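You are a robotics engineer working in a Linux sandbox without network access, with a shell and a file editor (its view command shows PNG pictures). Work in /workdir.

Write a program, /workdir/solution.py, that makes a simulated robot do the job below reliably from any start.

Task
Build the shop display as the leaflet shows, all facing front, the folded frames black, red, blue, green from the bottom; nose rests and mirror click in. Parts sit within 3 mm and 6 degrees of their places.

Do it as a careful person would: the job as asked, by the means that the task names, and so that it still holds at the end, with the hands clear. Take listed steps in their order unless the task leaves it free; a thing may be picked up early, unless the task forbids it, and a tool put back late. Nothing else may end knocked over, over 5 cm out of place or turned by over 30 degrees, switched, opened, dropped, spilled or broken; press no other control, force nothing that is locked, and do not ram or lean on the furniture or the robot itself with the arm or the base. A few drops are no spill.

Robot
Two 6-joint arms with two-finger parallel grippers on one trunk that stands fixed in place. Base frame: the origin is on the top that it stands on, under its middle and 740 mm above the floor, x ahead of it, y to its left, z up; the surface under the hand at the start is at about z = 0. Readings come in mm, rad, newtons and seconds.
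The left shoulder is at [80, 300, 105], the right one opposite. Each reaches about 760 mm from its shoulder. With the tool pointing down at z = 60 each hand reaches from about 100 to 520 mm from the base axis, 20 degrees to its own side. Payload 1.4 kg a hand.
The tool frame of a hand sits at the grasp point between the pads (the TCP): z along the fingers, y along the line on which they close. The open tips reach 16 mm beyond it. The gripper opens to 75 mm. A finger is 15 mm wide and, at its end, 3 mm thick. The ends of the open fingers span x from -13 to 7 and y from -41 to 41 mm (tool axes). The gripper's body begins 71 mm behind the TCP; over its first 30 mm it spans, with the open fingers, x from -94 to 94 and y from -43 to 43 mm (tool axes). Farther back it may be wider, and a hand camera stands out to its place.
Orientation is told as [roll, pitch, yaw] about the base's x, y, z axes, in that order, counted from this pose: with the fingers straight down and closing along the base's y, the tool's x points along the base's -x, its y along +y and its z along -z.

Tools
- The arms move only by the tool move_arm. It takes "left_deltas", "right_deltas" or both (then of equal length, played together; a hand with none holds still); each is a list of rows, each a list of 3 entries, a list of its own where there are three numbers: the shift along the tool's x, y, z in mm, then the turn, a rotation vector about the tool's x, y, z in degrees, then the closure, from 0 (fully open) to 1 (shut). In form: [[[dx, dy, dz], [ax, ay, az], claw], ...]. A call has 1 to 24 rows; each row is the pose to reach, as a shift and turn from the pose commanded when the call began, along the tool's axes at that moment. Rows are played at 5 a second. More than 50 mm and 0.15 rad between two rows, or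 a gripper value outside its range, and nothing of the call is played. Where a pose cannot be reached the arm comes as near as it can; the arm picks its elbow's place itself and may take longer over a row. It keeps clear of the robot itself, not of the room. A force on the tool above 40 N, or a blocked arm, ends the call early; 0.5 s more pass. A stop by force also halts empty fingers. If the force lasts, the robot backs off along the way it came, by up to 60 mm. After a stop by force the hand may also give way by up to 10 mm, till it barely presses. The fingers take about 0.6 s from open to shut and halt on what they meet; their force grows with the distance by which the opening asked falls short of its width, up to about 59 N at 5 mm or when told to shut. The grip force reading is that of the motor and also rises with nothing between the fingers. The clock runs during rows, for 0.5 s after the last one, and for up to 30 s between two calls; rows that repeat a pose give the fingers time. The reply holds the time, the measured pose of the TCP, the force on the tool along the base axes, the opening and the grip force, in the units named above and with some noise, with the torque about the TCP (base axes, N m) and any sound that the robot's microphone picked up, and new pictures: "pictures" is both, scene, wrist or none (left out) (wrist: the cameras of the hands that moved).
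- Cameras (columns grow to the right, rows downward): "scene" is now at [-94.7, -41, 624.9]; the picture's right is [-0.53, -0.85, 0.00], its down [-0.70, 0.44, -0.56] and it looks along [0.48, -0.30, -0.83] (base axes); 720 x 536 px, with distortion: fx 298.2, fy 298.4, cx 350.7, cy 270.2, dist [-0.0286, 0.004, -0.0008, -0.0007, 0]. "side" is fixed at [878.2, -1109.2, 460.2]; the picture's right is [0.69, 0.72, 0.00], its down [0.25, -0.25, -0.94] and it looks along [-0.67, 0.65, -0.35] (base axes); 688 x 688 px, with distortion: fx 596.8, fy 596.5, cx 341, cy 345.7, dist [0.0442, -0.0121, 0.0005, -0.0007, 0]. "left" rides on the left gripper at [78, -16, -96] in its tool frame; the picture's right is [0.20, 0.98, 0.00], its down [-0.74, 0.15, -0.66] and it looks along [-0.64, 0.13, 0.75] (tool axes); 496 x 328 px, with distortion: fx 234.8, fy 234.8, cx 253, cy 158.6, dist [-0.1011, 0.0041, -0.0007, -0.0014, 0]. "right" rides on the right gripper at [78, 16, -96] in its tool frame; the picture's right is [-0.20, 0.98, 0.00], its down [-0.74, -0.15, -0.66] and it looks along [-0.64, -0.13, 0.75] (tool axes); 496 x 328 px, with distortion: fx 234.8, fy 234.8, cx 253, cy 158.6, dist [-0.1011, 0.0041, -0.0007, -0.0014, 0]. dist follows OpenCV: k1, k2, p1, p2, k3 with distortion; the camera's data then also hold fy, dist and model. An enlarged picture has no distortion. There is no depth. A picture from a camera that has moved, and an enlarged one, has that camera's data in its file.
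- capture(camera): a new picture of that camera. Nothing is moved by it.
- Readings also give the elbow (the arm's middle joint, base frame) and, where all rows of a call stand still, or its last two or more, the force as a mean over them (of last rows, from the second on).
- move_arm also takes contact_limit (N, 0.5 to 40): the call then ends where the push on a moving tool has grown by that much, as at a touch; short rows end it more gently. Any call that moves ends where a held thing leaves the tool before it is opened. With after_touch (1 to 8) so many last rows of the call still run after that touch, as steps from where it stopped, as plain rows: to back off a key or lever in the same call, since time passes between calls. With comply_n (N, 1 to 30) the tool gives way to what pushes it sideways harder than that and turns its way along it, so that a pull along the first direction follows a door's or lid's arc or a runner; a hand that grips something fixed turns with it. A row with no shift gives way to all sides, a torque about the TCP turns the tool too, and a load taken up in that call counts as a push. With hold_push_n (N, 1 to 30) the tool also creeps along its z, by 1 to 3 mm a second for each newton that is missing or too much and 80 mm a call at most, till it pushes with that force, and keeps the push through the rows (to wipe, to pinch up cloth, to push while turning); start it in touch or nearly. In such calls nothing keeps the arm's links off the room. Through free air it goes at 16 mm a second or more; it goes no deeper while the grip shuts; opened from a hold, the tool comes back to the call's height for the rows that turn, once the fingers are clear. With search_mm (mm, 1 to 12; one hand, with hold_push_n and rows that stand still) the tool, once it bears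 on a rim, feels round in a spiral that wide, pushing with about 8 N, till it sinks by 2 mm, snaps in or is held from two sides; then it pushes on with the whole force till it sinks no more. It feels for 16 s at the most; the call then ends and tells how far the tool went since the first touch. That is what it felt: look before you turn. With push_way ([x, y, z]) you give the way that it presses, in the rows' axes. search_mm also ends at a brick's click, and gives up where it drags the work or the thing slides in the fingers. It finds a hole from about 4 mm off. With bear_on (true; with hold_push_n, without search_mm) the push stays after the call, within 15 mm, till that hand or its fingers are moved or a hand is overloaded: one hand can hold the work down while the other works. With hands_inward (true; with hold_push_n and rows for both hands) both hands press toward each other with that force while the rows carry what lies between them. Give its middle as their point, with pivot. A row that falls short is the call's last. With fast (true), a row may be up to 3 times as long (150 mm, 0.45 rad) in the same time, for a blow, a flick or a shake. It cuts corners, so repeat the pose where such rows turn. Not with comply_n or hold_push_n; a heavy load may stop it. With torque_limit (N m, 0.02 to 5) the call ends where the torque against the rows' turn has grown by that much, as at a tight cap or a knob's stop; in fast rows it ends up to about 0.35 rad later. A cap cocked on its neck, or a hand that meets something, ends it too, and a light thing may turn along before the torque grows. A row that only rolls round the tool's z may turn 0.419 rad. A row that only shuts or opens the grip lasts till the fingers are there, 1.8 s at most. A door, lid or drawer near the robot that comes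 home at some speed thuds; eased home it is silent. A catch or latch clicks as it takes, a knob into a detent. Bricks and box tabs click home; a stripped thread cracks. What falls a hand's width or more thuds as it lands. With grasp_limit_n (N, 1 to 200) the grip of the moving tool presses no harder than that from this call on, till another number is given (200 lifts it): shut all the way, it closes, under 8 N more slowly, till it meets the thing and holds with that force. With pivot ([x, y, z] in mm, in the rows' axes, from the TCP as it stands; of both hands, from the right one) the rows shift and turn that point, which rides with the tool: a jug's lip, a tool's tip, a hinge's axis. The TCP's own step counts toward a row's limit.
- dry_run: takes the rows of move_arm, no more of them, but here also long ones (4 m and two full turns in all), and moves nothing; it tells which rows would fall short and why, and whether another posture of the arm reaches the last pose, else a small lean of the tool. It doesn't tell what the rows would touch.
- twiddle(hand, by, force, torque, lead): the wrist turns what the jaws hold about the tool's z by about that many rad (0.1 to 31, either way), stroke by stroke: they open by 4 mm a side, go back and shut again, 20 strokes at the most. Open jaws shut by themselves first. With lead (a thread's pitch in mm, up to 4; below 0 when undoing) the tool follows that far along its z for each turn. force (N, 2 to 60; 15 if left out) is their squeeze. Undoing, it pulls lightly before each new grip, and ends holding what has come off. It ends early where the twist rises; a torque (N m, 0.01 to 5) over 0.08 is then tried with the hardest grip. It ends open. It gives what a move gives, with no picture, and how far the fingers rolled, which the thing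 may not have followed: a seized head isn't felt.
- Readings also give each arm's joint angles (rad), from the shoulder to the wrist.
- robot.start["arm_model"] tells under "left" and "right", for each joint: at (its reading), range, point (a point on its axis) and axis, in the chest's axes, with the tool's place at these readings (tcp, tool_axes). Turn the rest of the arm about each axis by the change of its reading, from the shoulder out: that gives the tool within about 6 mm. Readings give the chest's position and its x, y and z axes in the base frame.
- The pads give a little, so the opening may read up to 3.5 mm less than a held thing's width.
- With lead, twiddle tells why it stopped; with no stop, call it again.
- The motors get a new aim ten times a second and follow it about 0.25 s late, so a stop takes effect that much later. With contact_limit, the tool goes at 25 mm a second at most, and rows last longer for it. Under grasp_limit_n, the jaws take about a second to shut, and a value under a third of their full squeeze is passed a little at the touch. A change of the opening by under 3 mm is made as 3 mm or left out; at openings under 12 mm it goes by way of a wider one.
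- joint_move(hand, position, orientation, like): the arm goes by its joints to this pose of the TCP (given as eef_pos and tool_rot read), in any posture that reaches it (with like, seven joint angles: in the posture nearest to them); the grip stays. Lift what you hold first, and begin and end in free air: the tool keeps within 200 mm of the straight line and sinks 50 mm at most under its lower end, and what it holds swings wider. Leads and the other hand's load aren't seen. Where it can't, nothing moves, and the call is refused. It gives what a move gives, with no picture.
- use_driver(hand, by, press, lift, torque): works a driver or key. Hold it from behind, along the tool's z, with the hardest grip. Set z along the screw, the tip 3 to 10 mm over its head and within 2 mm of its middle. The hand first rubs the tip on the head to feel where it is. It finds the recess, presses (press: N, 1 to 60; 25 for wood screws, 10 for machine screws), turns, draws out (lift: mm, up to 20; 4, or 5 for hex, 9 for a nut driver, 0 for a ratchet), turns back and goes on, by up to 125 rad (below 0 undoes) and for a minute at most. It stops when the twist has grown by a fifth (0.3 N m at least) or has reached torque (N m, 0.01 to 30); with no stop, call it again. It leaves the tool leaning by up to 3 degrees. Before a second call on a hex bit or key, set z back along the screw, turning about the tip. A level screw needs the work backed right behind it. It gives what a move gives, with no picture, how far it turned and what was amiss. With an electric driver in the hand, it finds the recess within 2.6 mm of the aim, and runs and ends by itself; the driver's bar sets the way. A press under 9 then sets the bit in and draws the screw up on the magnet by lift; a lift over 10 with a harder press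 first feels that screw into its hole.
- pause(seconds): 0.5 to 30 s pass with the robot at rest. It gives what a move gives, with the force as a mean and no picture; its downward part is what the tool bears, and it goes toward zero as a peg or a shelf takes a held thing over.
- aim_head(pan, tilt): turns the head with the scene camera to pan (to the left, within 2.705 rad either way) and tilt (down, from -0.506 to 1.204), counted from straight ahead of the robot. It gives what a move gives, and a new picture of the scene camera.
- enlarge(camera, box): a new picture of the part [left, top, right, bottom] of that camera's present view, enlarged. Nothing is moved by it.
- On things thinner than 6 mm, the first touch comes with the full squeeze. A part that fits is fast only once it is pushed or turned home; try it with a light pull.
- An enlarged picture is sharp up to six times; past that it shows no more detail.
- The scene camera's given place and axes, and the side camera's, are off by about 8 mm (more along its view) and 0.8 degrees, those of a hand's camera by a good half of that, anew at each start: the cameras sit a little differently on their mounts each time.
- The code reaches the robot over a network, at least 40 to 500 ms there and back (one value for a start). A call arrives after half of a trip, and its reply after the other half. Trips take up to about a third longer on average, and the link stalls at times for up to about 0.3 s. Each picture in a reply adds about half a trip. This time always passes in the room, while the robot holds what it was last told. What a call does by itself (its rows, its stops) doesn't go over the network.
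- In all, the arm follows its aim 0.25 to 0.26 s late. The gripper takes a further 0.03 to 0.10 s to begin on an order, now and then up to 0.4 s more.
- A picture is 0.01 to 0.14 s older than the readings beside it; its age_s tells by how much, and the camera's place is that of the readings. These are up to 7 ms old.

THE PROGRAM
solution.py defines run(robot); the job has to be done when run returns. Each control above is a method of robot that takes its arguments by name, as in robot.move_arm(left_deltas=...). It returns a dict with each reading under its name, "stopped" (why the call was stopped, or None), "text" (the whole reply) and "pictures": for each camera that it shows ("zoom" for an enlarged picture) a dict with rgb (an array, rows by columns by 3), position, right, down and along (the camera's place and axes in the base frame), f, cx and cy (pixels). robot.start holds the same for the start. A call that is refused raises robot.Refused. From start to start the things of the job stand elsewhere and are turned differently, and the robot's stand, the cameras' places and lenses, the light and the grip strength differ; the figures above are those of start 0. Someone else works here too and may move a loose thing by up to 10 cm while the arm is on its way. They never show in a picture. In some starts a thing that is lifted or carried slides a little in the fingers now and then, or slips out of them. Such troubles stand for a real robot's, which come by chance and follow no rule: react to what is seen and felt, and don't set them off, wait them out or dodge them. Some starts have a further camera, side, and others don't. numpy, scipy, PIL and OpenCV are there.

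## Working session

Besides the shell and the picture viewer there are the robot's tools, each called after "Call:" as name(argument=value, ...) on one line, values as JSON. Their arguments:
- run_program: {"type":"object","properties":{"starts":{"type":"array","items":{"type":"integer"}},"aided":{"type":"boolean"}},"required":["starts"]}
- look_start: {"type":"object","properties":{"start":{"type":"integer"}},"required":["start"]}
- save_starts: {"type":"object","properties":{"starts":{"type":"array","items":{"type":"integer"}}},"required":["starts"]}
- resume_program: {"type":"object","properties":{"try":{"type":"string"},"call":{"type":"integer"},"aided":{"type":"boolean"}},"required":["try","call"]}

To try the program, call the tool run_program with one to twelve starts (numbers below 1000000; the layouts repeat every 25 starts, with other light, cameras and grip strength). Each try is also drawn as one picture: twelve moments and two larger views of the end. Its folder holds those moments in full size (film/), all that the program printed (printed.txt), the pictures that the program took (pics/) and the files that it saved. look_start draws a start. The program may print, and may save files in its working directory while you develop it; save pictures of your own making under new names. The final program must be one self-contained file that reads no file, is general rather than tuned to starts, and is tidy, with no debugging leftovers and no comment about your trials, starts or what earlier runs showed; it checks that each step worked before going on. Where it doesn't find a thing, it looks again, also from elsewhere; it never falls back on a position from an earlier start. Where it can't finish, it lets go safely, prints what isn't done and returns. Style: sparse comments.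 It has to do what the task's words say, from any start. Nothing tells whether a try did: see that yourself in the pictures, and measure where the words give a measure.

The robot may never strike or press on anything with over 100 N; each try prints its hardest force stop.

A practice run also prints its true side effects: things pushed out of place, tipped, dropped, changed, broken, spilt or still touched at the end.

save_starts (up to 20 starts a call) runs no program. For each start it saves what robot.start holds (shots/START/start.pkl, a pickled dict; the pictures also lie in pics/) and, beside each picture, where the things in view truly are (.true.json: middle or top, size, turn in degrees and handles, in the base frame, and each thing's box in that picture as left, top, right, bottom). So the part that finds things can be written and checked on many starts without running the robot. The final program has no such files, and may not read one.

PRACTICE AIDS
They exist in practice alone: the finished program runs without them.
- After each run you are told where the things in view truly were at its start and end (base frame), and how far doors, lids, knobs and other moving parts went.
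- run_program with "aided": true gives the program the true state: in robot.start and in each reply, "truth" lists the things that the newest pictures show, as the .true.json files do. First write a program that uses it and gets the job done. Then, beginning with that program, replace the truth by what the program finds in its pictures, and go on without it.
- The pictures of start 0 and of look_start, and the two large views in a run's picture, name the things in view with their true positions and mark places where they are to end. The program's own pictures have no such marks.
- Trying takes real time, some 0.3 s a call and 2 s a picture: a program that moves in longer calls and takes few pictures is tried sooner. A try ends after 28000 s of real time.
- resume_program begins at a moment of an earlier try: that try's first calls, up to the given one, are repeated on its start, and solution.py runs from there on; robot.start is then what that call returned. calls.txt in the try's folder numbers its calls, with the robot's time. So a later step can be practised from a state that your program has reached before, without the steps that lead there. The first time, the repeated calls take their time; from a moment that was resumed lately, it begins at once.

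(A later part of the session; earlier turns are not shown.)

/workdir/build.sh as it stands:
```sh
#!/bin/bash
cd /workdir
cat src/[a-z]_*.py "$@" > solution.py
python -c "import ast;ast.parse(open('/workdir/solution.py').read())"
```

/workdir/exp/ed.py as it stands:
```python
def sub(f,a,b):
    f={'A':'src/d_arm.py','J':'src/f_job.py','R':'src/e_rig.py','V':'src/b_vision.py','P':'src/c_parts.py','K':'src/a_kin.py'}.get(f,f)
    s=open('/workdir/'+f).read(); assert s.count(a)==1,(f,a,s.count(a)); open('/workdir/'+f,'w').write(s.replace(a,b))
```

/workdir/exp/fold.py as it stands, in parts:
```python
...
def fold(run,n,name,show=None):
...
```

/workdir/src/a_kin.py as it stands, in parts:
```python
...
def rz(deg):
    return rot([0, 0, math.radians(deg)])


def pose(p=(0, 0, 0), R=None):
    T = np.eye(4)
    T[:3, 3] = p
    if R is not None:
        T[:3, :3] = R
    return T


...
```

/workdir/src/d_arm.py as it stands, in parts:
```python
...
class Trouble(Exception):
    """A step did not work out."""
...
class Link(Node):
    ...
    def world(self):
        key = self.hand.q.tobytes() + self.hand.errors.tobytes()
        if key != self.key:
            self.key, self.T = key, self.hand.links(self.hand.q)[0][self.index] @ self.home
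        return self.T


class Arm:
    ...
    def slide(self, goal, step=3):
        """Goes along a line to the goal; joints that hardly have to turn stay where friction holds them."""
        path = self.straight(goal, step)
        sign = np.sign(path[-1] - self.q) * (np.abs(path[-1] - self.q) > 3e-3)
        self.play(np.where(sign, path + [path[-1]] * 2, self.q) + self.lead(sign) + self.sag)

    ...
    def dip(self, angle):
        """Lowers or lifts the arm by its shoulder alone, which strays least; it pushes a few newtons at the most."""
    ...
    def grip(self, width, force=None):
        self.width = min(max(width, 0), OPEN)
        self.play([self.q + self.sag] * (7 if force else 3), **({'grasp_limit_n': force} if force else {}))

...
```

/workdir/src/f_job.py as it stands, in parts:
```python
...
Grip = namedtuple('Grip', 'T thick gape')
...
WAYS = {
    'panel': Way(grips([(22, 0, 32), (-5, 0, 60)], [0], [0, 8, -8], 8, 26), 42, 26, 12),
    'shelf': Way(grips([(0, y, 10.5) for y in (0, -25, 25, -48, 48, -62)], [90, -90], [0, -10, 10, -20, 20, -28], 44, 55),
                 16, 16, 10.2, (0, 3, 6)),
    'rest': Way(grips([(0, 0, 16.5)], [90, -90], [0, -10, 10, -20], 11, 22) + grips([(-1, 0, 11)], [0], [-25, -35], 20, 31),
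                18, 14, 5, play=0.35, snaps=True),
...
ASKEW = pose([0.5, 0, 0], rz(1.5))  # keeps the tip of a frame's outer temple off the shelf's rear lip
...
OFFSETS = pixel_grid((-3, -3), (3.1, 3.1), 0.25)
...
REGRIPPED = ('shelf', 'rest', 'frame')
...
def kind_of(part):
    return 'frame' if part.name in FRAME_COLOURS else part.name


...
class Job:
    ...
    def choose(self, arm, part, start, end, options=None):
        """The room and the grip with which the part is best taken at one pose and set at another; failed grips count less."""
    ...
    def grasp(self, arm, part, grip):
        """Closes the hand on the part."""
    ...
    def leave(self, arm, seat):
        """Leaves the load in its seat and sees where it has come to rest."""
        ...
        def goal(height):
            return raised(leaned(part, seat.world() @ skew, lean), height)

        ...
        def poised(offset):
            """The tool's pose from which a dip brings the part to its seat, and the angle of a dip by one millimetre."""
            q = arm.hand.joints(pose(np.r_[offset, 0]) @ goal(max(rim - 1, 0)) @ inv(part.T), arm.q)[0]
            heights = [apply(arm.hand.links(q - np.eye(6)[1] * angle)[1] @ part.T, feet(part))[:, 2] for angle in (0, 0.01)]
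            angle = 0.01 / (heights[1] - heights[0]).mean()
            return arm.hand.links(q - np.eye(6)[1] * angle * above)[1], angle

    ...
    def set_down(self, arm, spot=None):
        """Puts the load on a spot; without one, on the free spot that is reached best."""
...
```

Call:
resume_program(try="042_start188", call=887)

```text
start 188: the program ran to its end; ended at 1824 s after 61 calls; force stops 0; side effects: none; picture: runs/044_start188/film.png
truly, at the start (base frame, mm): display plinth middle [301.0, -347.0, 10.0], turned 90.0 degrees; stepped side panel middle [283.0, -558.0, 91.0], turned 90.0 degrees; stepped side panel middle [283.0, -502.0, 91.0], turned 90.0 degrees; display shelf middle [433.0, -45.0, 6.0], turned 92.0 degrees; new square frame middle [303.0, -684.0, 21.0], turned 81.0 degrees; display shelf middle [342.0, -78.0, 6.0], turned 100.0 degrees; new oval frame middle [426.0, -723.0, 20.0], turned 99.0 degrees; display shelf middle [262.0, -60.0, 6.0], turned 90.0 degrees; new round frame middle [205.0, -706.0, 23.0], turned 76.0 degrees; display shelf middle [172.0, -79.0, 6.0], turned 93.0 degrees; new square frame middle [360.0, -672.0, 21.0], turned 80.0 degrees; header board middle [115.0, -65.0, 38.0], turned 90.0 degrees; name plate middle [115.0, -685.0, 21.0], turned 90.0 degrees; nose rest middle [205.0, 95.0, 20.0], turned 90.0 degrees; nose rest middle [270.0, 95.0, 20.0], turned 90.0 degrees; nose rest middle [335.0, 95.0, 20.0], turned 90.0 degrees
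truly, at the end (base frame, mm): display plinth middle [301.0, -347.0, 10.0], turned 90.0 degrees; stepped side panel middle [289.0, -445.0, 95.0], turned 90.0 degrees; stepped side panel middle [289.0, -279.0, 95.0], turned 90.0 degrees; display shelf middle [395.0, -362.0, 42.0], turned 90.0 degrees; new square frame middle [403.0, -362.0, 63.0], turned 89.0 degrees; display shelf middle [336.0, -362.0, 72.0], turned 90.0 degrees; new oval frame middle [344.0, -362.0, 92.0], turned 90.0 degrees; display shelf middle [221.0, -362.0, 132.0], turned 90.0 degrees; new round frame middle [286.0, -361.0, 125.0], turned 90.0 degrees; display shelf middle [279.0, -362.0, 102.0], turned 90.0 degrees; new square frame middle [228.0, -361.0, 153.0], turned 89.0 degrees; header board middle [173.0, -361.0, 194.0], turned 90.0 degrees; name plate middle [433.0, -362.0, 25.0], turned 90.0 degrees; nose rest middle [348.0, -362.0, 78.0], turned 89.0 degrees; nose rest middle [407.0, -362.0, 48.0], turned 90.0 degrees; nose rest middle [233.0, -362.0, 138.0], turned 89.0 degrees
```

```bash
cd /workdir; cat runs/044_start188/say.txt | cut -c1-140
```

```text
887 == 23 install frame 3
887 plan green 7.00 [215.23 -79.82   0.22]
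894   look 1.5s plinth:75/129 header:75/182 green:81/346 strip:99/248 panel:72/34 shelf:95/23 shelf:91/21 shelf:90/25 red:77/29
899   look 1.7s plinth:75/148 header:75/183 green:81/371 strip:97/355 panel:64/24 shelf:86/24 shelf:88/22 shelf:88/12 red:84/23
902 grasp green [0.0 0.0 -0.6 | 0.3 -0.2 -0.3]
903 closed 10.30
908   look 1.5s plinth:80/209 header:75/163 green:92/407 strip:96/373 panel:79/30 shelf:86/25 shelf:90/21 shelf:86/14 red:86/30
908 held [-0.6 1.2 0.7 | 0.5 -1.0 1.0]
915   look 4.3s mirror:61/37 rest:47/26 rest:56/12 rack:100/53 panel:99/73 panel:91/129 header:91/370 plate:95/14 shelf:92/505 shelf:87/48 s
920   look 5.2s mirror:64/38 rest:66/27 rack:97/47 panel:98/81 panel:85/120 header:83/380 plate:95/14 shelf:90/467 shelf:89/48 shelf:96/69 s
927   look 4.2s mirror:64/38 rack:100/44 panel:100/83 panel:88/123 header:82/377 plate:95/14 shelf:96/482 shelf:87/49 shelf:97/71 shelf:71/1
933 hover 0 [0. 0.] [0.6 -0.4 0.6 | 0.1 -0.0 0.0] [0.34 0.36 0.32]
934 dipped [-0.59  0.78  0.88] [-1.3  0.4  1. ]
939   look 5.8s mirror:66/39 rest:73/26 rack:97/45 panel:97/81 panel:87/125 header:83/386 plate:95/14 shelf:93/488 shelf:84/59 shelf:97/66 s
940 hover 0 [ 0. -0.] [-0.1 -0.2 -0.3 | -0.2 -0.2 0.3] [0.24 0.27 0.24]
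941 dipped [0.13 0.18 1.03] [0.3 1.  0.3]
948   look 4.2s mirror:68/39 rest:65/29 rest:91/11 rack:100/52 panel:99/84 panel:90/158 header:92/366 plate:95/14 shelf:86/434 shelf:89/48 s
948 seated green [-0.7 0.2 0.4 | 0.1 0.0 -1.0] 1.00 
```

```bash
cd /workdir && echo '{"stop":24,"from":"/workdir/runs/042_start188/ckpt_23_call887.pkl","patch":"globals()[\"ASKEW\"]=pose([-1.0,0,0],rz(-3.0))"}' > dev.json
```

```text
(no output)
```

Call:
resume_program(try="042_start188", call=887)

```text
start 188: the program ran to its end; ended at 2387 s after 320 calls; force stops 0; side effects: none; picture: runs/045_start188/film.png
truly, at the start (base frame, mm): display plinth middle [301.0, -347.0, 10.0], turned 90.0 degrees; stepped side panel middle [283.0, -558.0, 91.0], turned 90.0 degrees; stepped side panel middle [283.0, -502.0, 91.0], turned 90.0 degrees; display shelf middle [433.0, -45.0, 6.0], turned 92.0 degrees; new square frame middle [303.0, -684.0, 21.0], turned 81.0 degrees; display shelf middle [342.0, -78.0, 6.0], turned 100.0 degrees; new oval frame middle [426.0, -723.0, 20.0], turned 99.0 degrees; display shelf middle [262.0, -60.0, 6.0], turned 90.0 degrees; new round frame middle [205.0, -706.0, 23.0], turned 76.0 degrees; display shelf middle [172.0, -79.0, 6.0], turned 93.0 degrees; new square frame middle [360.0, -672.0, 21.0], turned 80.0 degrees; header board middle [115.0, -65.0, 38.0], turned 90.0 degrees; name plate middle [115.0, -685.0, 21.0], turned 90.0 degrees; nose rest middle [205.0, 95.0, 20.0], turned 90.0 degrees; nose rest middle [270.0, 95.0, 20.0], turned 90.0 degrees; nose rest middle [335.0, 95.0, 20.0], turned 90.0 degrees
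truly, at the end (base frame, mm): display plinth middle [301.0, -347.0, 10.0], turned 90.0 degrees; stepped side panel middle [289.0, -445.0, 95.0], turned 90.0 degrees; stepped side panel middle [289.0, -279.0, 95.0], turned 90.0 degrees; display shelf middle [395.0, -362.0, 42.0], turned 90.0 degrees; new square frame middle [403.0, -362.0, 63.0], turned 89.0 degrees; display shelf middle [336.0, -362.0, 72.0], turned 90.0 degrees; new oval frame middle [344.0, -362.0, 92.0], turned 90.0 degrees; display shelf middle [221.0, -362.0, 132.0], turned 90.0 degrees; new round frame middle [286.0, -362.0, 125.0], turned 90.0 degrees; display shelf middle [279.0, -362.0, 102.0], turned 90.0 degrees; new square frame middle [148.0, -372.0, 30.0], turned 132.0 degrees; header board middle [173.0, -361.0, 194.0], turned 90.0 degrees; name plate middle [433.0, -362.0, 25.0], turned 90.0 degrees; nose rest middle [348.0, -362.0, 78.0], turned 89.0 degrees; nose rest middle [407.0, -362.0, 48.0], turned 90.0 degrees; nose rest middle [233.0, -362.0, 138.0], turned 89.0 degrees
trouble: the green is not where it should be
trouble: could not find: green
trouble: could not find: green
gave up
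```

```bash
cd /workdir; cat runs/045_start188/say.txt | cut -c1-140
```

```text
887 == 23 install frame 3
887 plan green 7.00 [215.23 -79.82   0.22]
894   look 1.8s plinth:75/124 header:75/182 green:81/343 strip:99/246 panel:81/34 shelf:92/22 shelf:96/21 shelf:90/25 red:82/27
899   look 1.7s plinth:75/146 header:75/181 green:81/376 strip:97/352 panel:77/30 shelf:88/23 shelf:92/23 shelf:88/12 red:92/22
901 grasp green [0.5 0.7 -0.2 | 0.4 0.2 0.3]
902 closed 10.30
907   look 1.7s plinth:78/212 header:75/159 green:92/437 strip:97/366 panel:76/28 shelf:86/26 shelf:79/21 shelf:86/13 red:89/29
907 held [-0.8 0.7 0.6 | 0.1 -0.8 1.2]
914   look 5.9s mirror:63/39 rest:41/11 rack:100/52 panel:99/76 panel:88/118 header:88/358 plate:95/15 shelf:85/483 shelf:89/49 shelf:97/73 
920   look 5.8s mirror:64/38 rest:58/29 rack:100/47 panel:98/81 panel:89/122 header:83/364 plate:95/14 shelf:89/472 shelf:76/61 shelf:97/75 
922 hover 0 [0. 0.] [-0.4 0.6 -0.2 | 0.6 0.1 -0.3] [0.25 0.28 0.25]
924 dipped [ 1.36 -1.95  4.43] [-1.5  1.   5.9]
930   look 6.2s mirror:68/39 rack:97/48 panel:100/81 panel:81/123 header:84/363 plate:95/14 shelf:74/480 shelf:89/48 shelf:95/73 shelf:68/10
936   look 6.3s mirror:63/39 rest:41/11 rack:97/49 panel:98/78 panel:86/120 header:81/359 plate:95/14 shelf:81/463 shelf:89/48 shelf:94/74 s
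938 hover 0 [ 2.99 -0.18] [0.1 1.1 -0.0 | 1.4 -0.0 -0.3] [0.26 0.29 0.26]
940 dipped [ 4.35 -0.44  4.01] [-0.5  1.3  4.1]
948   look 11.8s mirror:71/39 rest:42/26 rack:98/50 panel:99/80 panel:87/109 header:81/362 plate:95/14 shelf:81/459 shelf:91/48 shelf:96/71 
955   look 6.5s mirror:71/39 rest:55/24 rest:41/11 rack:100/50 panel:99/80 panel:89/121 header:82/360 plate:95/14 shelf:79/460 shelf:89/49 s
958 hover 0 [ 2.99 -0.18] [-0.6 0.4 -0.5 | 1.1 0.1 -0.2] [0.26 0.29 0.26]
960 dipped [ 3.01 -1.66  4.22] [-1.   0.8  4.1]
969   look 6.0s mirror:68/39 rest:45/23 rest:41/12 rack:100/49 panel:98/86 panel:85/117 header:85/361 plate:95/16 shelf:88/460 shelf:87/49 s
973   look 5.7s mirror:68/39 rest:41/24 rest:41/12 rack:100/50 panel:98/78 panel:87/114 header:83/363 plate:95/14 shelf:87/462 shelf:87/49 s
976 hover 0 [ 2.99 -0.18] [-0.3 1.4 0.9 | 1.5 0.2 -0.4] [0.25 0.28 0.25]
979 dipped [ 3.94 -1.83  4.04] [-1.   1.2  4.8]
986   look 6.0s mirror:68/39 rest:41/23 rest:41/12 rack:100/50 panel:97/78 panel:87/118 header:84/359 plate:95/14 shelf:80/455 shelf:89/48 s
990   look 6.0s mirror:68/39 rack:100/50 panel:98/78 panel:84/119 header:83/362 plate:95/14 shelf:77/435 shelf:87/49 shelf:95/72 shelf:71/99
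991 hover 0 [ 2.99 -0.18] [0.2 1.1 0.1 | 1.4 -0.2 -0.4] [0.24 0.27 0.24]
993 dipped [ 3.6  -0.56  4.2 ] [-0.7  1.   3.7]
1000   look 9.2s mirror:70/39 rest:50/23 rack:100/50 panel:99/80 panel:88/117 header:83/364 plate:95/15 shelf:87/446 shelf:89/49 shelf:95/75
1005 hover 0 [ 2.99 -0.18] [0.5 2.1 0.9 | 2.0 0.2 -0.6] [0.31 0.33 0.31]
1006 dipped [2.99 0.08 0.7 ] [-0.9  0.4 -0.8]
1012   look 6.1s mirror:75/40 rest:65/29 rack:100/48 panel:100/85 panel:86/112 header:80/359 plate:95/14 shelf:78/451 shelf:91/49 shelf:97/6
1013 hover 0 [0. 0.] [0.5 -0.2 0.3 | -0.3 0.1 -0.0] [0.24 0.28 0.24]
1014 dipped [0.18 1.26 0.44] [-0.7 -0.9 -1.5]
1021   look 10.1s mirror:72/39 rest:75/33 rest:100/13 rack:100/52 panel:98/83 panel:94/156 header:91/354 plate:95/15 shelf:92/444 shelf:90/5
1025   look 9.3s mirror:72/39 rest:75/32 rest:100/13 rack:100/53 panel:98/82 panel:94/150 header:89/353 plate:95/15 shelf:89/446 shelf:88/50
1025 lost sight green
1025 trouble the green is not where it should be
1032   look 12.0s mirror:70/39 rest:45/12 rest:100/14 rack:94/78 panel:98/87 panel:90/96 header:95/401 plate:95/14 shelf:100/55 shelf:83/68 
1036   look 12.3s mirror:72/39 rest:50/11 rest:100/13 rack:95/78 panel:97/88 panel:91/96 header:93/402 plate:95/14 shelf:100/55 shelf:83/68 
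1036 lost sight green
1039   look 5.8s mirror:76/88 plinth:95/204 panel:92/178 header:96/176 shelf:100/52 shelf:96/68 shelf:96/39 shelf:99/73 red:62/35 blue:86/64
1122 trouble could not find: green
1207 trouble could not find: green
1207 note GAVE UP
```

```bash
cd /workdir/exp && python fold.py 045_start188 green 901 907 914 920 930 936 948 955 969 986 1000 1012 2>&1 | tail -12; python fold.py 045_start188 green 907 920 930 1012 >/dev/null
```

```text
Traceback (most recent call last):
  File "/workdir/exp/fold.py", line 37, in <module>
    for n in sys.argv[3:]: print(fold(run,int(n),name,show))
                                 ~~~~^^^^^^^^^^^^^^^^^^^^^^
  File "/workdir/exp/fold.py", line 20, in fold
    rig,views,shown=state(run,n)
                    ~~~~~^^^^^^^
  File "/workdir/exp/lib.py", line 35, in state
    rig,views,shown=Loader(open(f'{d}/state_{n:04d}.pkl','rb')).load()
                           ~~~~^^^^^^^^^^^^^^^^^^^^^^^^^^^^^^^
FileNotFoundError: [Errno 2] No such file or directory: '/workdir/runs/045_start188/state_0901.pkl'
```

```bash
cd /workdir/exp && python fold.py 045_start188 green 899 907 914 920 930 936 948 955 969 986 1000 1012 2>&1 | tail -12; python fold.py 045_start188 green 907 920 936 1012 >/dev/null
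```

```text
899 outer 7.9 (sd 0.1) inner 0.0  part 61/139 outer 91/145 inner 94/91
907 outer 8.1 (sd 0.1) inner -0.0  part 84/165 outer 94/155 inner 99/124  grip [-1.   0.2  0.1] [-0.2 -0.9  1.3] y-45
914 outer 8.1 (sd 0.1) inner -0.0  part 75/251 outer 94/175 inner 95/170  grip [-2.1 -0.3 -0.5] [-0.6 -0.9  2.5] y-45
920 outer 8.0 (sd 0.1) inner -0.1  part 70/243 outer 94/155 inner 94/125  grip [-2.1 -0.3 -0.5] [-0.6 -0.5  2.4] y-45
930 outer 9.3 (sd 0.1) inner -0.1  part 72/245 outer 94/162 inner 93/168  grip [-2.4 -0.4 -0.5] [-0.6  0.1  2.2] y-45
936 outer 7.9 (sd 0.1) inner -0.1  part 73/247 outer 41/166 inner 95/159  grip [-2.2 -0.8 -0.8] [-0.9 -0.4  2.1] y-45
948 outer 8.8 (sd 0.2) inner -0.0  part 73/250 outer 43/172 inner 96/165  grip [-2.1 -0.6 -0.9] [-1.2 -0.3  2.2] y-45
955 outer 10.2 (sd 0.1) inner -0.1  part 72/250 outer 96/160 inner 96/162  grip [-2.  -0.4 -0.7] [-0.9 -0.4  2.2] y-45
969 outer 10.7 (sd 0.1) inner -0.1  part 70/243 outer 95/158 inner 95/166  grip [-2.4 -0.6 -0.6] [-0.8  0.1  2.1] y-45
986 outer 11.5 (sd 0.1) inner -0.1  part 67/244 outer 96/167 inner 95/165  grip [-2.3 -0.3 -0.6] [-1.1  0.3  2.3] y-45
1000 outer 10.9 (sd 0.2) inner -0.1  part 72/245 outer 47/163 inner 96/164  grip [-2.2 -0.8 -0.8] [-1.4 -0.   2.2] y-45
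1012 outer 11.5 (sd 0.2) inner -0.1  part 73/239 outer 48/143 inner 95/127  grip [-2.  -0.9 -0.9] [-1.5 -0.6  2.2] y-45
```

View /workdir/tmp/m.png

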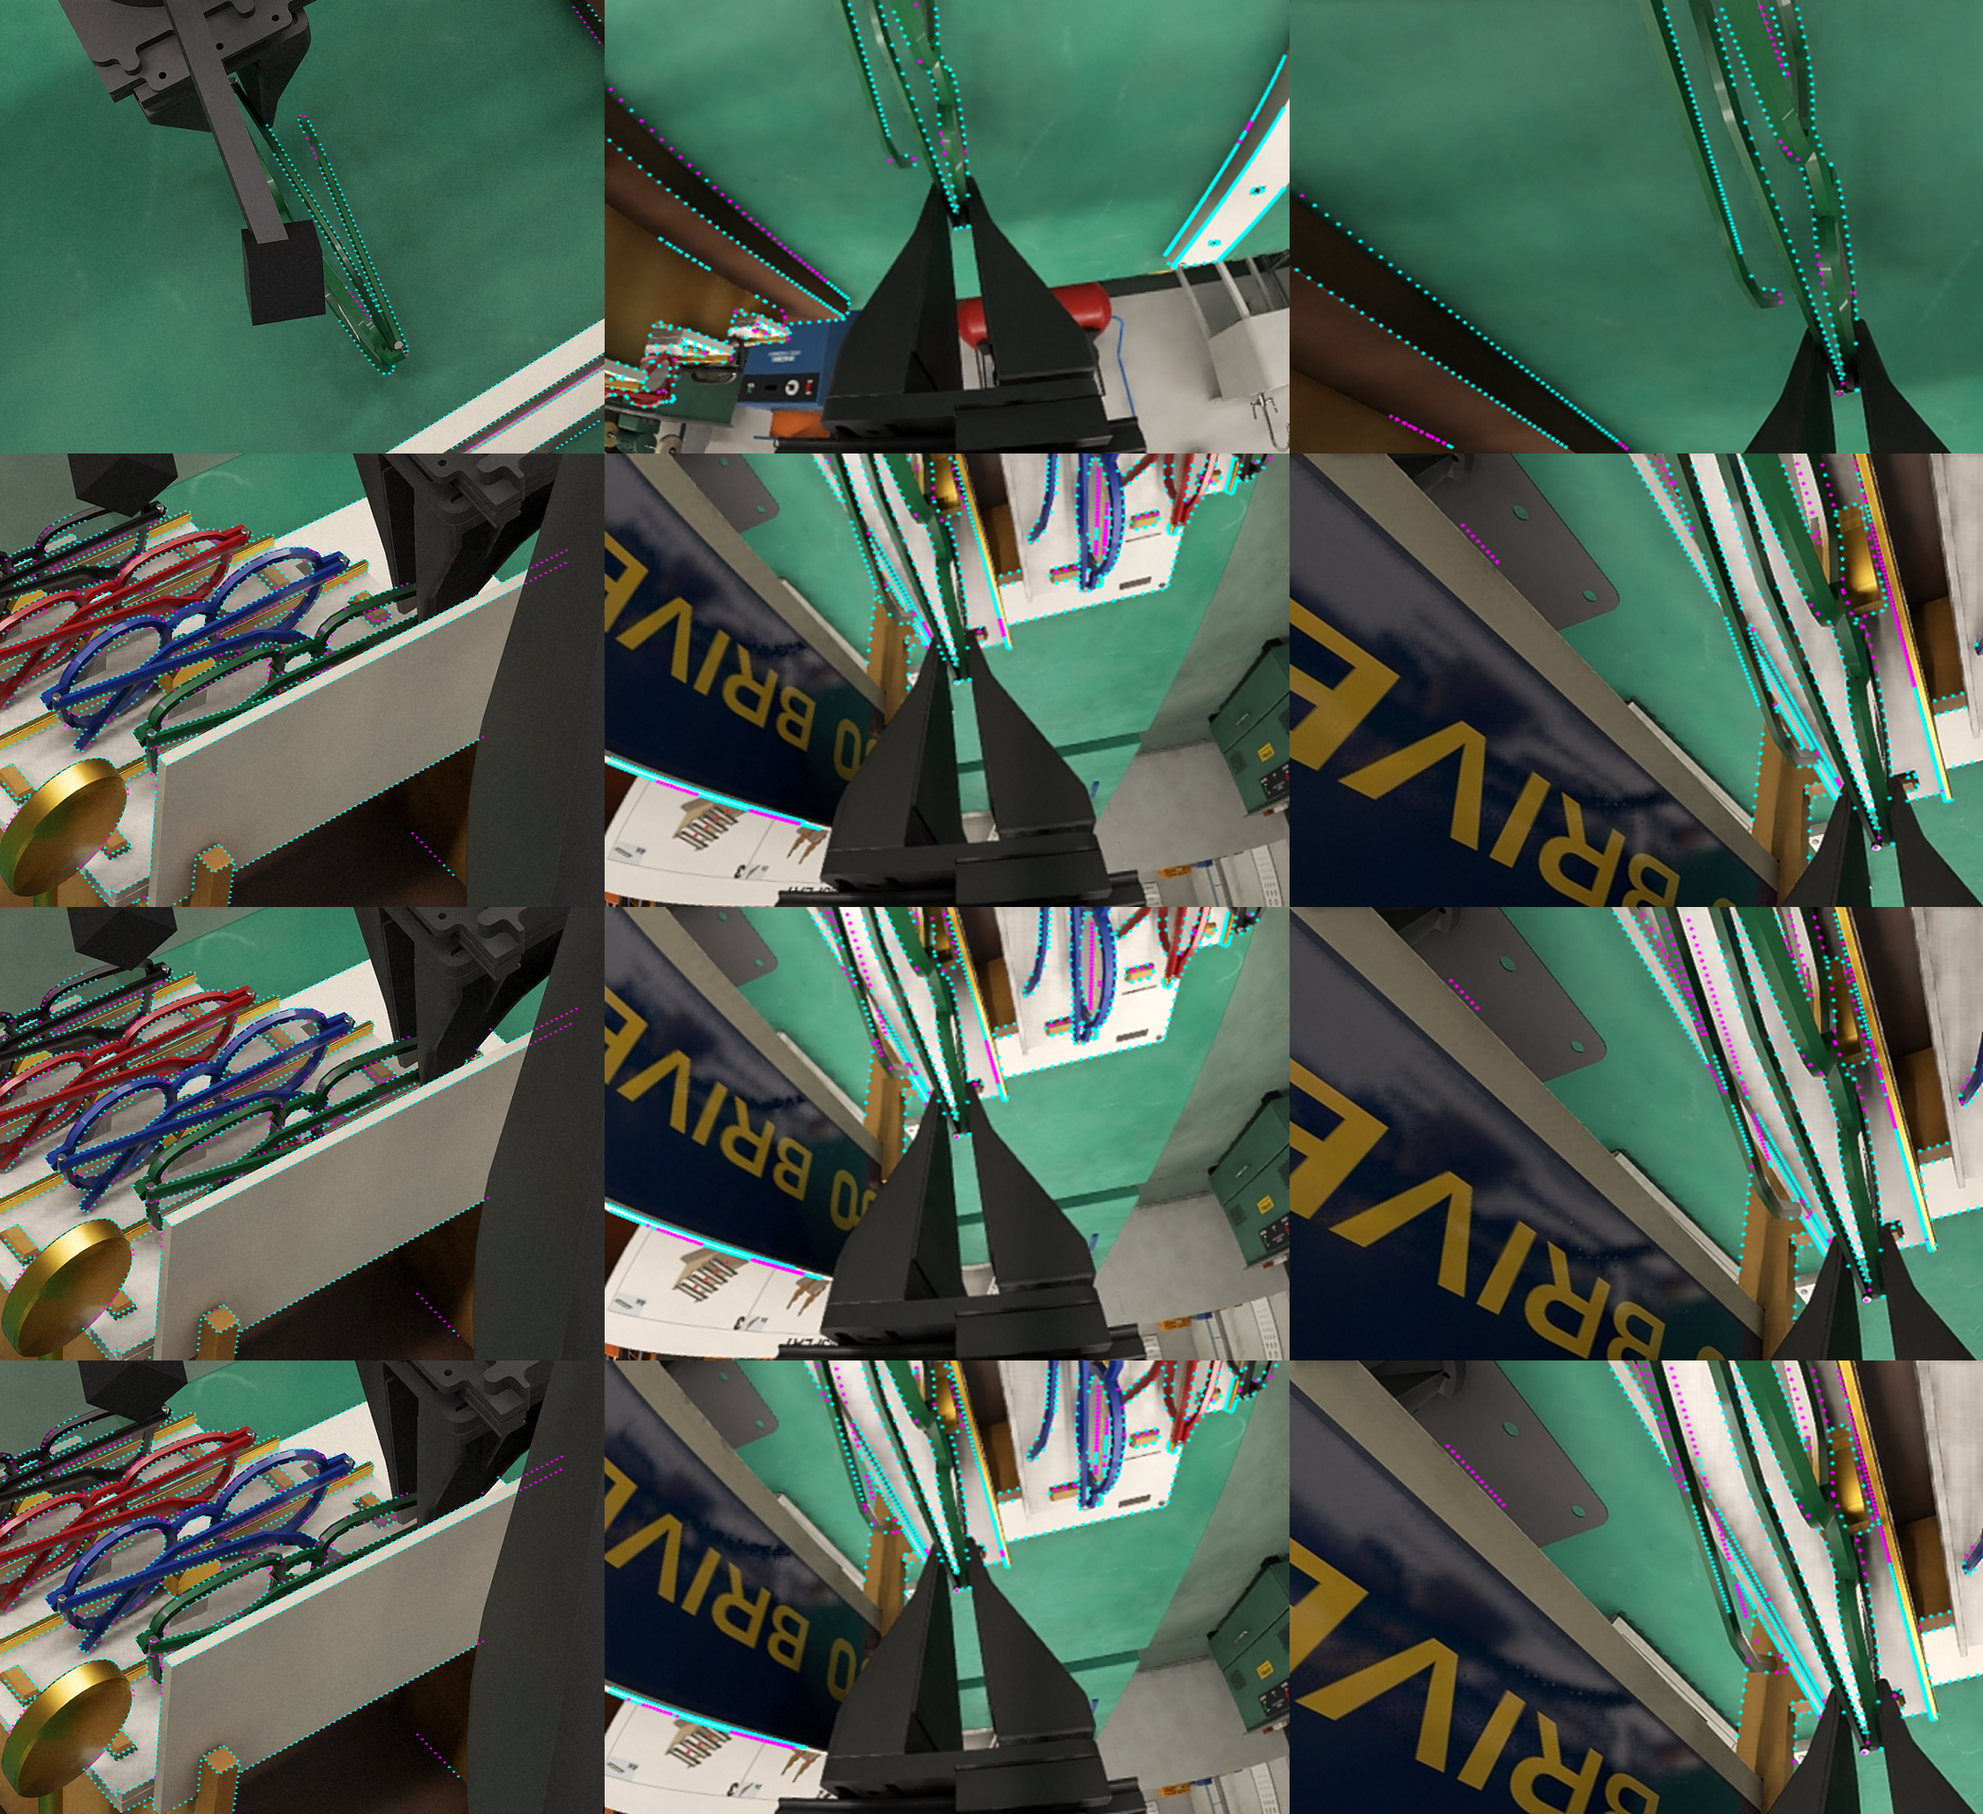

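```bash
cd /workdir/exp && awk '$1>=887 && $1<=945' ../runs/042_start188/say.txt | cut -c1-110; python fold.py 042_start188 green $(awk '$1>=887 && $1<=945 && $2=="look"{print $1}' ../runs/042_start188/say.txt); awk '$1>=871 && $1<=946' ../runs/042_start195/say.txt | cut -c1-110; python fold.py 042_start195 green $(awk '$1>=871 && $1<=946 && $2=="look"{print $1}' ../runs/042_start195/say.txt)
```

```text
887   look 4.1s mirror:71/37 rest:83/12 rest:99/50 rest:77/48 rack:97/62 panel:95/119 panel:92/189 header:90/1
887 seated blue [-0.1 0.4 0.5 | 0.3 -0.0 0.3] 1.00 
887 == 23 install frame 3
887 plan green 7.00 [215.23 -79.82   0.22]
894   look 1.5s plinth:74/126 header:75/180 green:76/340 strip:98/247 panel:76/32 shelf:80/22 shelf:91/20 shel
899   look 1.3s plinth:75/149 header:75/181 green:72/370 strip:97/352 panel:76/31 shelf:100/23 shelf:92/23 she
902 grasp green [-0.0 0.1 0.1 | 0.3 0.3 0.2]
903 closed 10.30
908   look 1.2s plinth:79/205 header:75/154 green:88/433 strip:97/369 panel:75/27 shelf:100/25 shelf:90/21 she
908 held [-0.8 0.8 0.8 | 0.1 -0.8 1.1]
915   look 3.5s mirror:73/38 rest:45/24 rack:100/53 panel:98/73 panel:90/128 header:91/374 plate:95/14 shelf:9
921   look 4.1s mirror:73/39 rest:82/29 rest:83/11 rack:100/45 panel:98/81 panel:89/124 header:86/362 plate:95
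927   look 3.8s mirror:69/38 rest:74/27 rack:100/47 panel:100/83 panel:89/123 header:83/382 plate:95/14 shelf:
928 hover 0 [0. 0.] [-0.1 0.3 -0.3 | 0.4 -0.2 -0.3] [0.22 0.27 0.23]
931 dipped [ 1.05 -1.19  4.18] [-1.8  1.   4.6]
937   look 4.2s mirror:65/38 rest:70/27 rack:100/48 panel:97/83 panel:87/128 header:80/382 plate:95/14 shelf:7
939 hover 0 [0. 0.] [0.3 0.5 0.1 | 1.2 -0.4 -0.2] [0.26 0.29 0.25]
942 dipped [ 0.56 -0.79  3.74] [-1.8  0.2  4.7]
887 outer 8.0 (sd 4.0) inner 0.0  part 0/0 outer 0/0 inner 0/0
894 outer 8.0 (sd 0.1) inner 0.0  part 60/127 outer 91/146 inner 88/71
899 outer 7.9 (sd 0.1) inner 0.0  part 59/139 outer 90/145 inner 91/88
908 outer 8.2 (sd 0.1) inner -0.7  part 84/153 outer 91/174 inner 32/99  grip [-1.  -0.2 -0. ] [-0.4 -1.   1.3] y-45
915 outer 3.8 (sd 0.1) inner -0.0  part 78/243 outer 29/139 inner 93/138  grip [-2.1 -0.6 -0.6] [-1.  -1.   2.7] y-45
921 outer 9.0 (sd 0.1) inner -0.1  part 72/243 outer 88/137 inner 95/114  grip [-2.3 -0.5 -0.5] [-0.7 -0.5  2.4] y-45
927 outer 8.9 (sd 0.1) inner -0.1  part 74/240 outer 95/134 inner 92/138  grip [-2.1 -0.4 -0.4] [-0.8 -0.5  2.4] y-45
937 outer 9.8 (sd 0.1) inner -0.1  part 72/239 outer 90/88 inner 90/164  grip [-2.6 -0.8 -0.8] [-0.9  0.5  2.2] y-45
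871   look 5.4s mirror:91/43 rest:88/16 rest:93/32 rest:95/23 plinth:86/18 rack:98/44 panel:84/177 panel:87/11
871 seated blue [0.2 0.6 0.4 | -0.1 -0.2 0.1] 1.00 
871 == 23 install frame 3
871 plan green 6.98 [ 352.57 -690.74   -0.09]
878   look 0.5s rack:100/28 plate :74/17 green:77/240
885   look 0.5s rack:100/28 green:69/213
889 grasp green [0.1 -0.3 -0.4 | -0.1 -0.9 0.2]
890 closed 9.80
895   look 1.0s rack:99/27 plate :75/10 green:71/235
895 held [-0.7 1.7 1.4 | 1.0 -0.4 0.7]
901   look 3.7s mirror:74/37 rest:91/11 rack:78/34 panel:94/33 panel:80/85 header:80/332 shelf:92/1004 shelf:9
909   look 4.0s mirror:73/39 rest:92/25 rest:100/19 rack:75/19 panel:98/44 panel:79/90 header:67/314 plate:76/
918   look 3.9s mirror:73/40 rest:93/15 rest:100/19 rack:75/17 panel:95/43 panel:86/81 header:66/308 shelf:93/
920 note caught 4.50
925   look 3.6s mirror:71/37 rest:97/38 rest:100/18 rack:69/30 panel:93/40 panel:86/94 header:78/313 shelf:95/
930   look 4.2s mirror:75/38 rest:89/39 rest:100/19 plinth:75/10 rack:86/25 panel:96/41 panel:80/93 header:68/
931 hover 0 [0. 0.] [-0.3 0.1 0.1 | -0.1 0.4 -0.0] [0.24 0.28 0.25]
934 dipped [-0.88 -9.92  3.38] [-1.   0.3  2.9]
940   look 8.4s mirror:78/39 rest:70/21 rest:100/19 rack:77/24 panel:87/41 panel:83/95 header:70/311 shelf:98/
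942 hover 0 [0. 0.] [0.0 0.1 0.8 | 0.1 0.1 0.2] [0.3  0.34 0.31]
944 dipped [-0.72 -9.47  3.18] [-0.9  0.1  4.2]
None
878 outer 8.0 (sd 0.1) inner -0.1  part 69/137 outer 99/53 inner 79/51
885 outer 8.0 (sd 0.1) inner -0.2  part 62/127 outer 96/54 inner 81/42
895 outer 8.4 (sd 0.2) inner 0.1  part 73/132 outer 80/58 inner 96/49  grip [-0.8  1.2  1. ] [ 1.4 -0.5  0.6] y-52
901 outer 5.2 (sd 0.2) inner 6.5  part 55/255 outer 47/95 inner 36/30  grip [-0.7  0.8  1. ] [ 0.4 -1.1  1. ] y-52
909 outer 9.7 (sd 0.3) inner -3.1  part 58/224 outer 73/78 inner 7/156  grip [-1.1  1.   0.8] [ 0.9 -1.   1.3] y-52
918 outer 9.1 (sd 0.2) inner 0.0  part 61/228 outer 84/83 inner 77/120  grip [-1.7  1.2  1.2] [ 0.8 -0.2  1.6] y-52
925 outer 9.0 (sd 0.2) inner 0.0  part 59/252 outer 88/96 inner 82/123  grip [-1.9  1.4  1.2] [0.8 0.1 1.8] y-52
930 outer 9.1 (sd 0.2) inner 0.0  part 56/233 outer 83/96 inner 80/128  grip [-1.9  1.2  1.3] [ 0.7 -0.   1.8] y-52
940 outer 9.5 (sd 0.2) inner -0.9  part 54/238 outer 88/90 inner 34/149  grip [-2.3  1.6  0.9] [1.2 0.3 1.9] y-52
```

```bash
cd /workdir/exp && python - <<'EOF'
from ed import sub
sub('J', "odds, above, ahead = np.exp(-(OFFSETS ** 2).sum(-1) / 2), way.hover, 0", "odds, above = np.exp(-(OFFSETS ** 2).sum(-1) / 2), way.hover")
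sub('J', " * (rim > 0) + ahead * goal(0)[:2, 0]\n", " * (rim > 0)\n")
sub('J', """                ahead, above = 3, 7  # a temple has swung out; the frame goes down further ahead, and the lip folds it in
            elif ahead:
                ahead, above = 0, 1.2
                arm.slide(poised(np.zeros(2))[0], 1.5)
                continue
""", """                raise Trouble(f'a temple of the {part.name} frame has swung out and stands on the lip')
""")
sub('J', "arm.dip(-angle * min(above, 4))", "arm.dip(-angle * 4)")
sub('J', "ASTRIDE = Grip(", "BY_HINGE = [grip for grip in WAYS['frame'].grips if grip.T[1, 3] > 0]\nASTRIDE = Grip(")
sub('J', """    def shift(self, part, rating, floor):""", """    def fold(self, arm, part):
        \"\"\"Pinches a standing frame by its outer temple's hinge, which folds that temple in.\"\"\"
        self.grasp(arm, part, self.choose(arm, part, part.world(), part.world(), BY_HINGE)[1])
        self.leave(arm, self.origins[part])

    def shift(self, part, rating, floor):""")
sub('J', """        for arm in self.rig.arms:
            if arm.load and kind_of(arm.load) in REGRIPPED:
                self.set_down(arm)
""", """        for arm, part in [(arm, arm.load) for arm in self.rig.arms if arm.load and kind_of(arm.load) in REGRIPPED]:
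            self.set_down(arm)
            if kind_of(part) == 'frame':
                self.fold(arm, part)
""")
sub('J', "18, 12, 7, (0, 3, 6), squeeze=10)", "18, 12, 7, (0, 3, 6), hover=5.5, squeeze=10)")
EOF
cd .. && ./build.sh exp/dev.py && python - <<'EOF'
import json
patch='''G=globals(); G["GOOD"]=ASKEW; G["ASKEW"]=pose([-1.5,0,0],rz(-3.0)); G["REC"]=Job.recover
Job.recover=lambda s: (globals().__setitem__("ASKEW",GOOD),REC(s))'''
json.dump({"stop":99,"from":"/workdir/runs/042_start188/ckpt_23_call887.pkl","patch":patch},open('dev.json','w'))
EOF
cat dev.json
```

```text
{"stop": 99, "from": "/workdir/runs/042_start188/ckpt_23_call887.pkl", "patch": "G=globals(); G[\"GOOD\"]=ASKEW; G[\"ASKEW\"]=pose([-1.5,0,0],rz(-3.0)); G[\"REC\"]=Job.recover\nJob.recover=lambda s: (globals().__setitem__(\"ASKEW\",GOOD),REC(s))"}
```

Call:
resume_program(try="042_start188", call=887)

```text
start 188: the program ran to its end; ended at 2037 s after 156 calls; force stops 0; side effects: none; picture: runs/046_start188/film.png
truly, at the start (base frame, mm): display plinth middle [301.0, -347.0, 10.0], turned 90.0 degrees; stepped side panel middle [283.0, -558.0, 91.0], turned 90.0 degrees; stepped side panel middle [283.0, -502.0, 91.0], turned 90.0 degrees; display shelf middle [433.0, -45.0, 6.0], turned 92.0 degrees; new square frame middle [303.0, -684.0, 21.0], turned 81.0 degrees; display shelf middle [342.0, -78.0, 6.0], turned 100.0 degrees; new oval frame middle [426.0, -723.0, 20.0], turned 99.0 degrees; display shelf middle [262.0, -60.0, 6.0], turned 90.0 degrees; new round frame middle [205.0, -706.0, 23.0], turned 76.0 degrees; display shelf middle [172.0, -79.0, 6.0], turned 93.0 degrees; new square frame middle [360.0, -672.0, 21.0], turned 80.0 degrees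; header board middle [115.0, -65.0, 38.0], turned 90.0 degrees; name plate middle [115.0, -685.0, 21.0], turned 90.0 degrees; nose rest middle [205.0, 95.0, 20.0], turned 90.0 degrees; nose rest middle [270.0, 95.0, 20.0], turned 90.0 degrees; nose rest middle [335.0, 95.0, 20.0], turned 90.0 degrees
truly, at the end (base frame, mm): display plinth middle [301.0, -347.0, 10.0], turned 90.0 degrees; stepped side panel middle [289.0, -445.0, 95.0], turned 90.0 degrees; stepped side panel middle [289.0, -279.0, 95.0], turned 90.0 degrees; display shelf middle [395.0, -362.0, 42.0], turned 90.0 degrees; new square frame middle [403.0, -362.0, 63.0], turned 89.0 degrees; display shelf middle [336.0, -362.0, 72.0], turned 90.0 degrees; new oval frame middle [344.0, -362.0, 92.0], turned 90.0 degrees; display shelf middle [221.0, -362.0, 132.0], turned 90.0 degrees; new round frame middle [286.0, -361.0, 125.0], turned 90.0 degrees; display shelf middle [279.0, -362.0, 102.0], turned 90.0 degrees; new square frame middle [230.0, -361.0, 153.0], turned 92.0 degrees; header board middle [173.0, -361.0, 194.0], turned 90.0 degrees; name plate middle [433.0, -362.0, 25.0], turned 90.0 degrees; nose rest middle [348.0, -362.0, 78.0], turned 89.0 degrees; nose rest middle [407.0, -362.0, 48.0], turned 90.0 degrees; nose rest middle [233.0, -362.0, 138.0], turned 89.0 degrees
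trouble: a temple of the green frame has swung out and stands on the lip
the display is built
```

```bash
cd /workdir; cat runs/046_start188/say.txt | cut -c1-140; cd exp;  python fold.py 046_start188 green $(awk '$2=="look"{print $1}' ../runs/046_start188/say.txt)
```

```text
887 == 23 install frame 3
887 plan green 7.00 [215.23 -79.82   0.22]
894   look 1.7s plinth:75/130 header:75/182 green:81/349 strip:99/244 panel:68/32 shelf:95/23 shelf:95/19 shelf:94/26 red:79/28
899   look 1.7s plinth:75/149 header:75/182 green:80/366 strip:97/348 panel:72/24 shelf:86/23 shelf:91/25 shelf:88/12 red:84/23
901 grasp green [0.3 0.1 -0.5 | 0.1 -0.1 0.2]
902 closed 10.30
907   look 1.8s plinth:83/209 header:75/161 green:89/422 strip:96/364 panel:76/35 shelf:85/25 shelf:100/22 shelf:87/14 red:92/28
907 held [-0.7 1.4 1.5 | 0.8 -0.7 1.0]
914   look 5.7s mirror:64/35 rest:53/26 rack:100/48 panel:97/70 panel:90/119 header:88/361 plate:95/14 shelf:85/504 shelf:89/49 shelf:96/74 
919   look 5.3s mirror:64/38 rack:100/45 panel:98/79 panel:89/124 header:87/366 plate:95/14 shelf:87/468 shelf:87/49 shelf:95/72 shelf:74/13
922 hover 0 [0. 0.] [0.4 0.1 0.2 | 0.2 0.0 -0.2] [0.27 0.3  0.26]
925 dipped [ 1.38 -0.75  4.65] [-1.8  0.1  3.6]
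925 trouble a temple of the green frame has swung out and stands on the lip
934   look 3.1s mirror:89/104 plinth:77/323 header:87/70 green:62/487 strip:94/154 panel:88/53 shelf:97/25 shelf:91/18 shelf:94/31 black:65/
935 hover 0 [0. 0.] [0.5 0.6 -1.6 | 0.2 -0.1 -0.1] [1.06 1.02 0.46]
938 dipped [-1.13  0.26  0.5 ] [-2.1 -3.   3.3]
945   look 2.6s mirror:85/79 plinth:68/247 panel:86/74 header:84/118 green:52/388 strip:88/163 shelf:80/22 shelf:91/11 shelf:78/35 black:75/
945 seated green [0.2 0.1 -0.0 | -0.1 -0.5 -0.2] 1.00 
951   look 2.6s mirror:82/80 plinth:62/190 header:95/187 green:63/212 strip:94/83 panel:83/35 shelf:64/18
956   look 2.7s mirror:81/64 plinth:67/174 header:95/209 green:66/218 strip:92/83 panel:88/16
958 grasp green [0.4 0.7 -0.1 | 0.6 0.3 0.4]
959 closed 15.00
966   look 2.7s mirror:79/66 plinth:69/178 header:94/217 green:73/209 strip:90/82 panel:92/22
966 seated green [0.3 -0.6 -0.5 | 0.4 -0.1 -1.5] 1.00 
966 plan green 7.00 [ 215.53 -129.54   -0.54]
972   look 5.4s mirror:75/66 plinth:77/253 panel:87/66 header:84/124 green:76/299 strip:94/288 shelf:86/11 shelf:87/21 shelf:97/19 shelf:95/
977   look 2.5s mirror:82/58 plinth:79/267 panel:80/59 header:85/129 green:74/308 strip:83/206 shelf:84/14 shelf:91/20 shelf:77/13 shelf:84/
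980 grasp green [-0.6 -0.2 -0.0 | 0.1 0.4 -0.9]
981 closed 10.10
986   look 2.9s mirror:90/105 plinth:78/357 panel:86/72 header:87/102 green:75/365 strip:83/188 shelf:79/23 shelf:84/16 shelf:86/15 black:56
986 held [-0.7 1.2 0.9 | -0.3 -0.8 1.1]
992   look 5.0s mirror:67/38 rack:100/43 panel:98/71 panel:81/129 header:86/355 shelf:93/738 shelf:90/62 shelf:98/48 shelf:71/174 black:81/4
997   look 6.1s mirror:63/39 rack:100/38 panel:99/79 panel:85/130 header:99/277 shelf:95/1077 shelf:90/71 shelf:100/52 shelf:76/266 black:77
999 hover 0 [0. 0.] [-0.0 0.2 0.5 | 0.5 0.3 -0.2] [0.25 0.28 0.25]
1000 dipped [-0.95 -0.86  0.6 ] [-1.   0.  -1.3]
1007   look 6.3s mirror:65/39 rack:100/37 panel:99/79 panel:84/126 header:80/327 shelf:94/1018 shelf:93/73 shelf:100/60 shelf:78/259 black:8
1011   look 6.4s mirror:65/39 rack:100/37 panel:99/79 panel:86/134 header:98/278 shelf:94/773 shelf:91/72 shelf:100/59 shelf:76/273 black:83
1014 hover 0 [0. 0.] [-0.3 0.8 -0.3 | 0.5 0.3 -0.5] [0.27 0.3  0.27]
1015 dipped [0.36 0.19 1.  ] [-1.2  0.2 -0.8]
1022   look 6.4s mirror:69/38 rest:70/27 rest:83/11 rack:100/47 panel:99/85 panel:87/137 header:83/365 shelf:89/650 shelf:88/45 shelf:97/63 
1022 seated green [0.8 1.0 0.5 | 0.1 0.6 1.9] 1.00 
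1022 == 24 review
1026   look 4.2s mirror:66/23 rest:83/12 rest:100/12 plinth:93/19 rack:100/53 panel:98/59 panel:93/57 header:99/252 plate:63/13 shelf:98/53 
1026 inspected header True 0.70 0.39
1030   look 6.3s mirror:90/22 rest:79/25 rest:54/12 rest:95/21 plinth:99/127 rack:100/41 panel:94/151 panel:93/57 header:98/64 plate:87/76 s
1030 inspected black True 0.63 0.36
1034   look 6.8s mirror:75/32 rest:84/25 rest:54/12 rest:100/21 plinth:100/54 rack:100/51 panel:91/163 panel:89/91 header:99/119 plate:88/77
1034 inspected red True 0.76 0.46
1038   look 7.1s mirror:67/38 rest:76/25 rest:57/13 rest:100/21 plinth:93/33 rack:100/88 panel:93/162 panel:92/111 header:99/181 plate:88/77
1038 inspected blue True 0.81 0.53
1042   look 6.2s mirror:67/39 rest:86/22 rest:43/13 rest:100/20 plinth:93/25 rack:100/115 panel:99/87 panel:93/123 header:99/241 plate:90/43
1042 inspected green True 1.20 1.83
894 outer 8.0 (sd 0.1) inner 0.0  part 66/130 outer 92/145 inner 94/77
899 outer 8.0 (sd 0.1) inner 0.0  part 62/143 outer 90/146 inner 91/77
907 outer 8.3 (sd 0.1) inner -0.0  part 87/166 outer 96/162 inner 99/88  grip [-0.9  0.1  0.3] [ 0.1 -0.9  1.2] y-45
914 outer 8.3 (sd 0.1) inner -0.0  part 74/251 outer 96/165 inner 94/170  grip [-2.1 -0.3 -0.2] [-0.4 -0.8  2.5] y-45
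919 outer 8.3 (sd 0.1) inner -0.1  part 71/256 outer 98/153 inner 93/117  grip [-2.1 -0.2 -0.2] [-0.4 -0.7  2.5] y-45
934 outer 9.8 (sd 0.1) inner -0.1  part 84/189 outer 92/209 inner 89/97  grip [-2.4  0.   0.2] [-0.4 -0.8  3. ] y-45
945 outer 9.9 (sd 0.1) inner -0.0  part 66/173 outer 86/166 inner 94/73
951 outer 9.8 (sd 0.2) inner -0.1  part 67/135 outer 85/44 inner 96/49
956 outer 9.9 (sd 0.2) inner -0.1  part 71/137 outer 55/52 inner 91/46
966 outer 8.0 (sd 0.2) inner -0.1  part 73/134 outer 63/37 inner 90/44
972 outer 3.4 (sd 0.3) inner 0.0  part 65/148 outer 33/32 inner 93/67
977 outer 8.0 (sd 0.1) inner -0.0  part 56/161 outer 94/84 inner 99/64
986 outer 8.3 (sd 0.1) inner 2.2  part 76/186 outer 93/115 inner 35/81  grip [-0.9  0.3  0.2] [-0.5 -0.8  1.2] y-44
992 outer 8.3 (sd 0.1) inner 0.0  part 74/266 outer 94/248 inner 91/152  grip [-2.1  0.1 -0.2] [-1.1 -0.9  2.6] y-44
997 outer 8.3 (sd 0.1) inner 0.0  part 69/263 outer 93/195 inner 98/153  grip [-1.9  0.1 -0.1] [-1.1 -0.7  2.4] y-44
1007 outer 8.2 (sd 0.1) inner -0.0  part 69/258 outer 98/186 inner 96/125  grip [-1.9  0.3  0.4] [-0.9 -0.4  2.1] y-44
1011 outer 8.3 (sd 0.1) inner -0.0  part 71/257 outer 96/193 inner 97/127  grip [-1.9  0.2  0.1] [-1.  -0.5  2.1] y-44
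1022 outer 13.5 (sd 0.2) inner -0.0  part 77/251 outer 9/88 inner 87/169
1026 outer 8.3 (sd 0.9) inner 0.0  part 63/118 outer 83/11 inner 66/60
1030 outer 8.1 (sd 0.6) inner 3.6  part 53/88 outer 81/16 inner 41/10
1034 outer 8.0 (sd 0.6) inner -0.0  part 61/106 outer 92/13 inner 66/54
1038 outer 8.0 (sd 0.7) inner -0.0  part 64/133 outer 90/12 inner 68/73
1042 outer 8.0 (sd 0.6) inner -0.1  part 59/151 outer 91/13 inner 69/88
```

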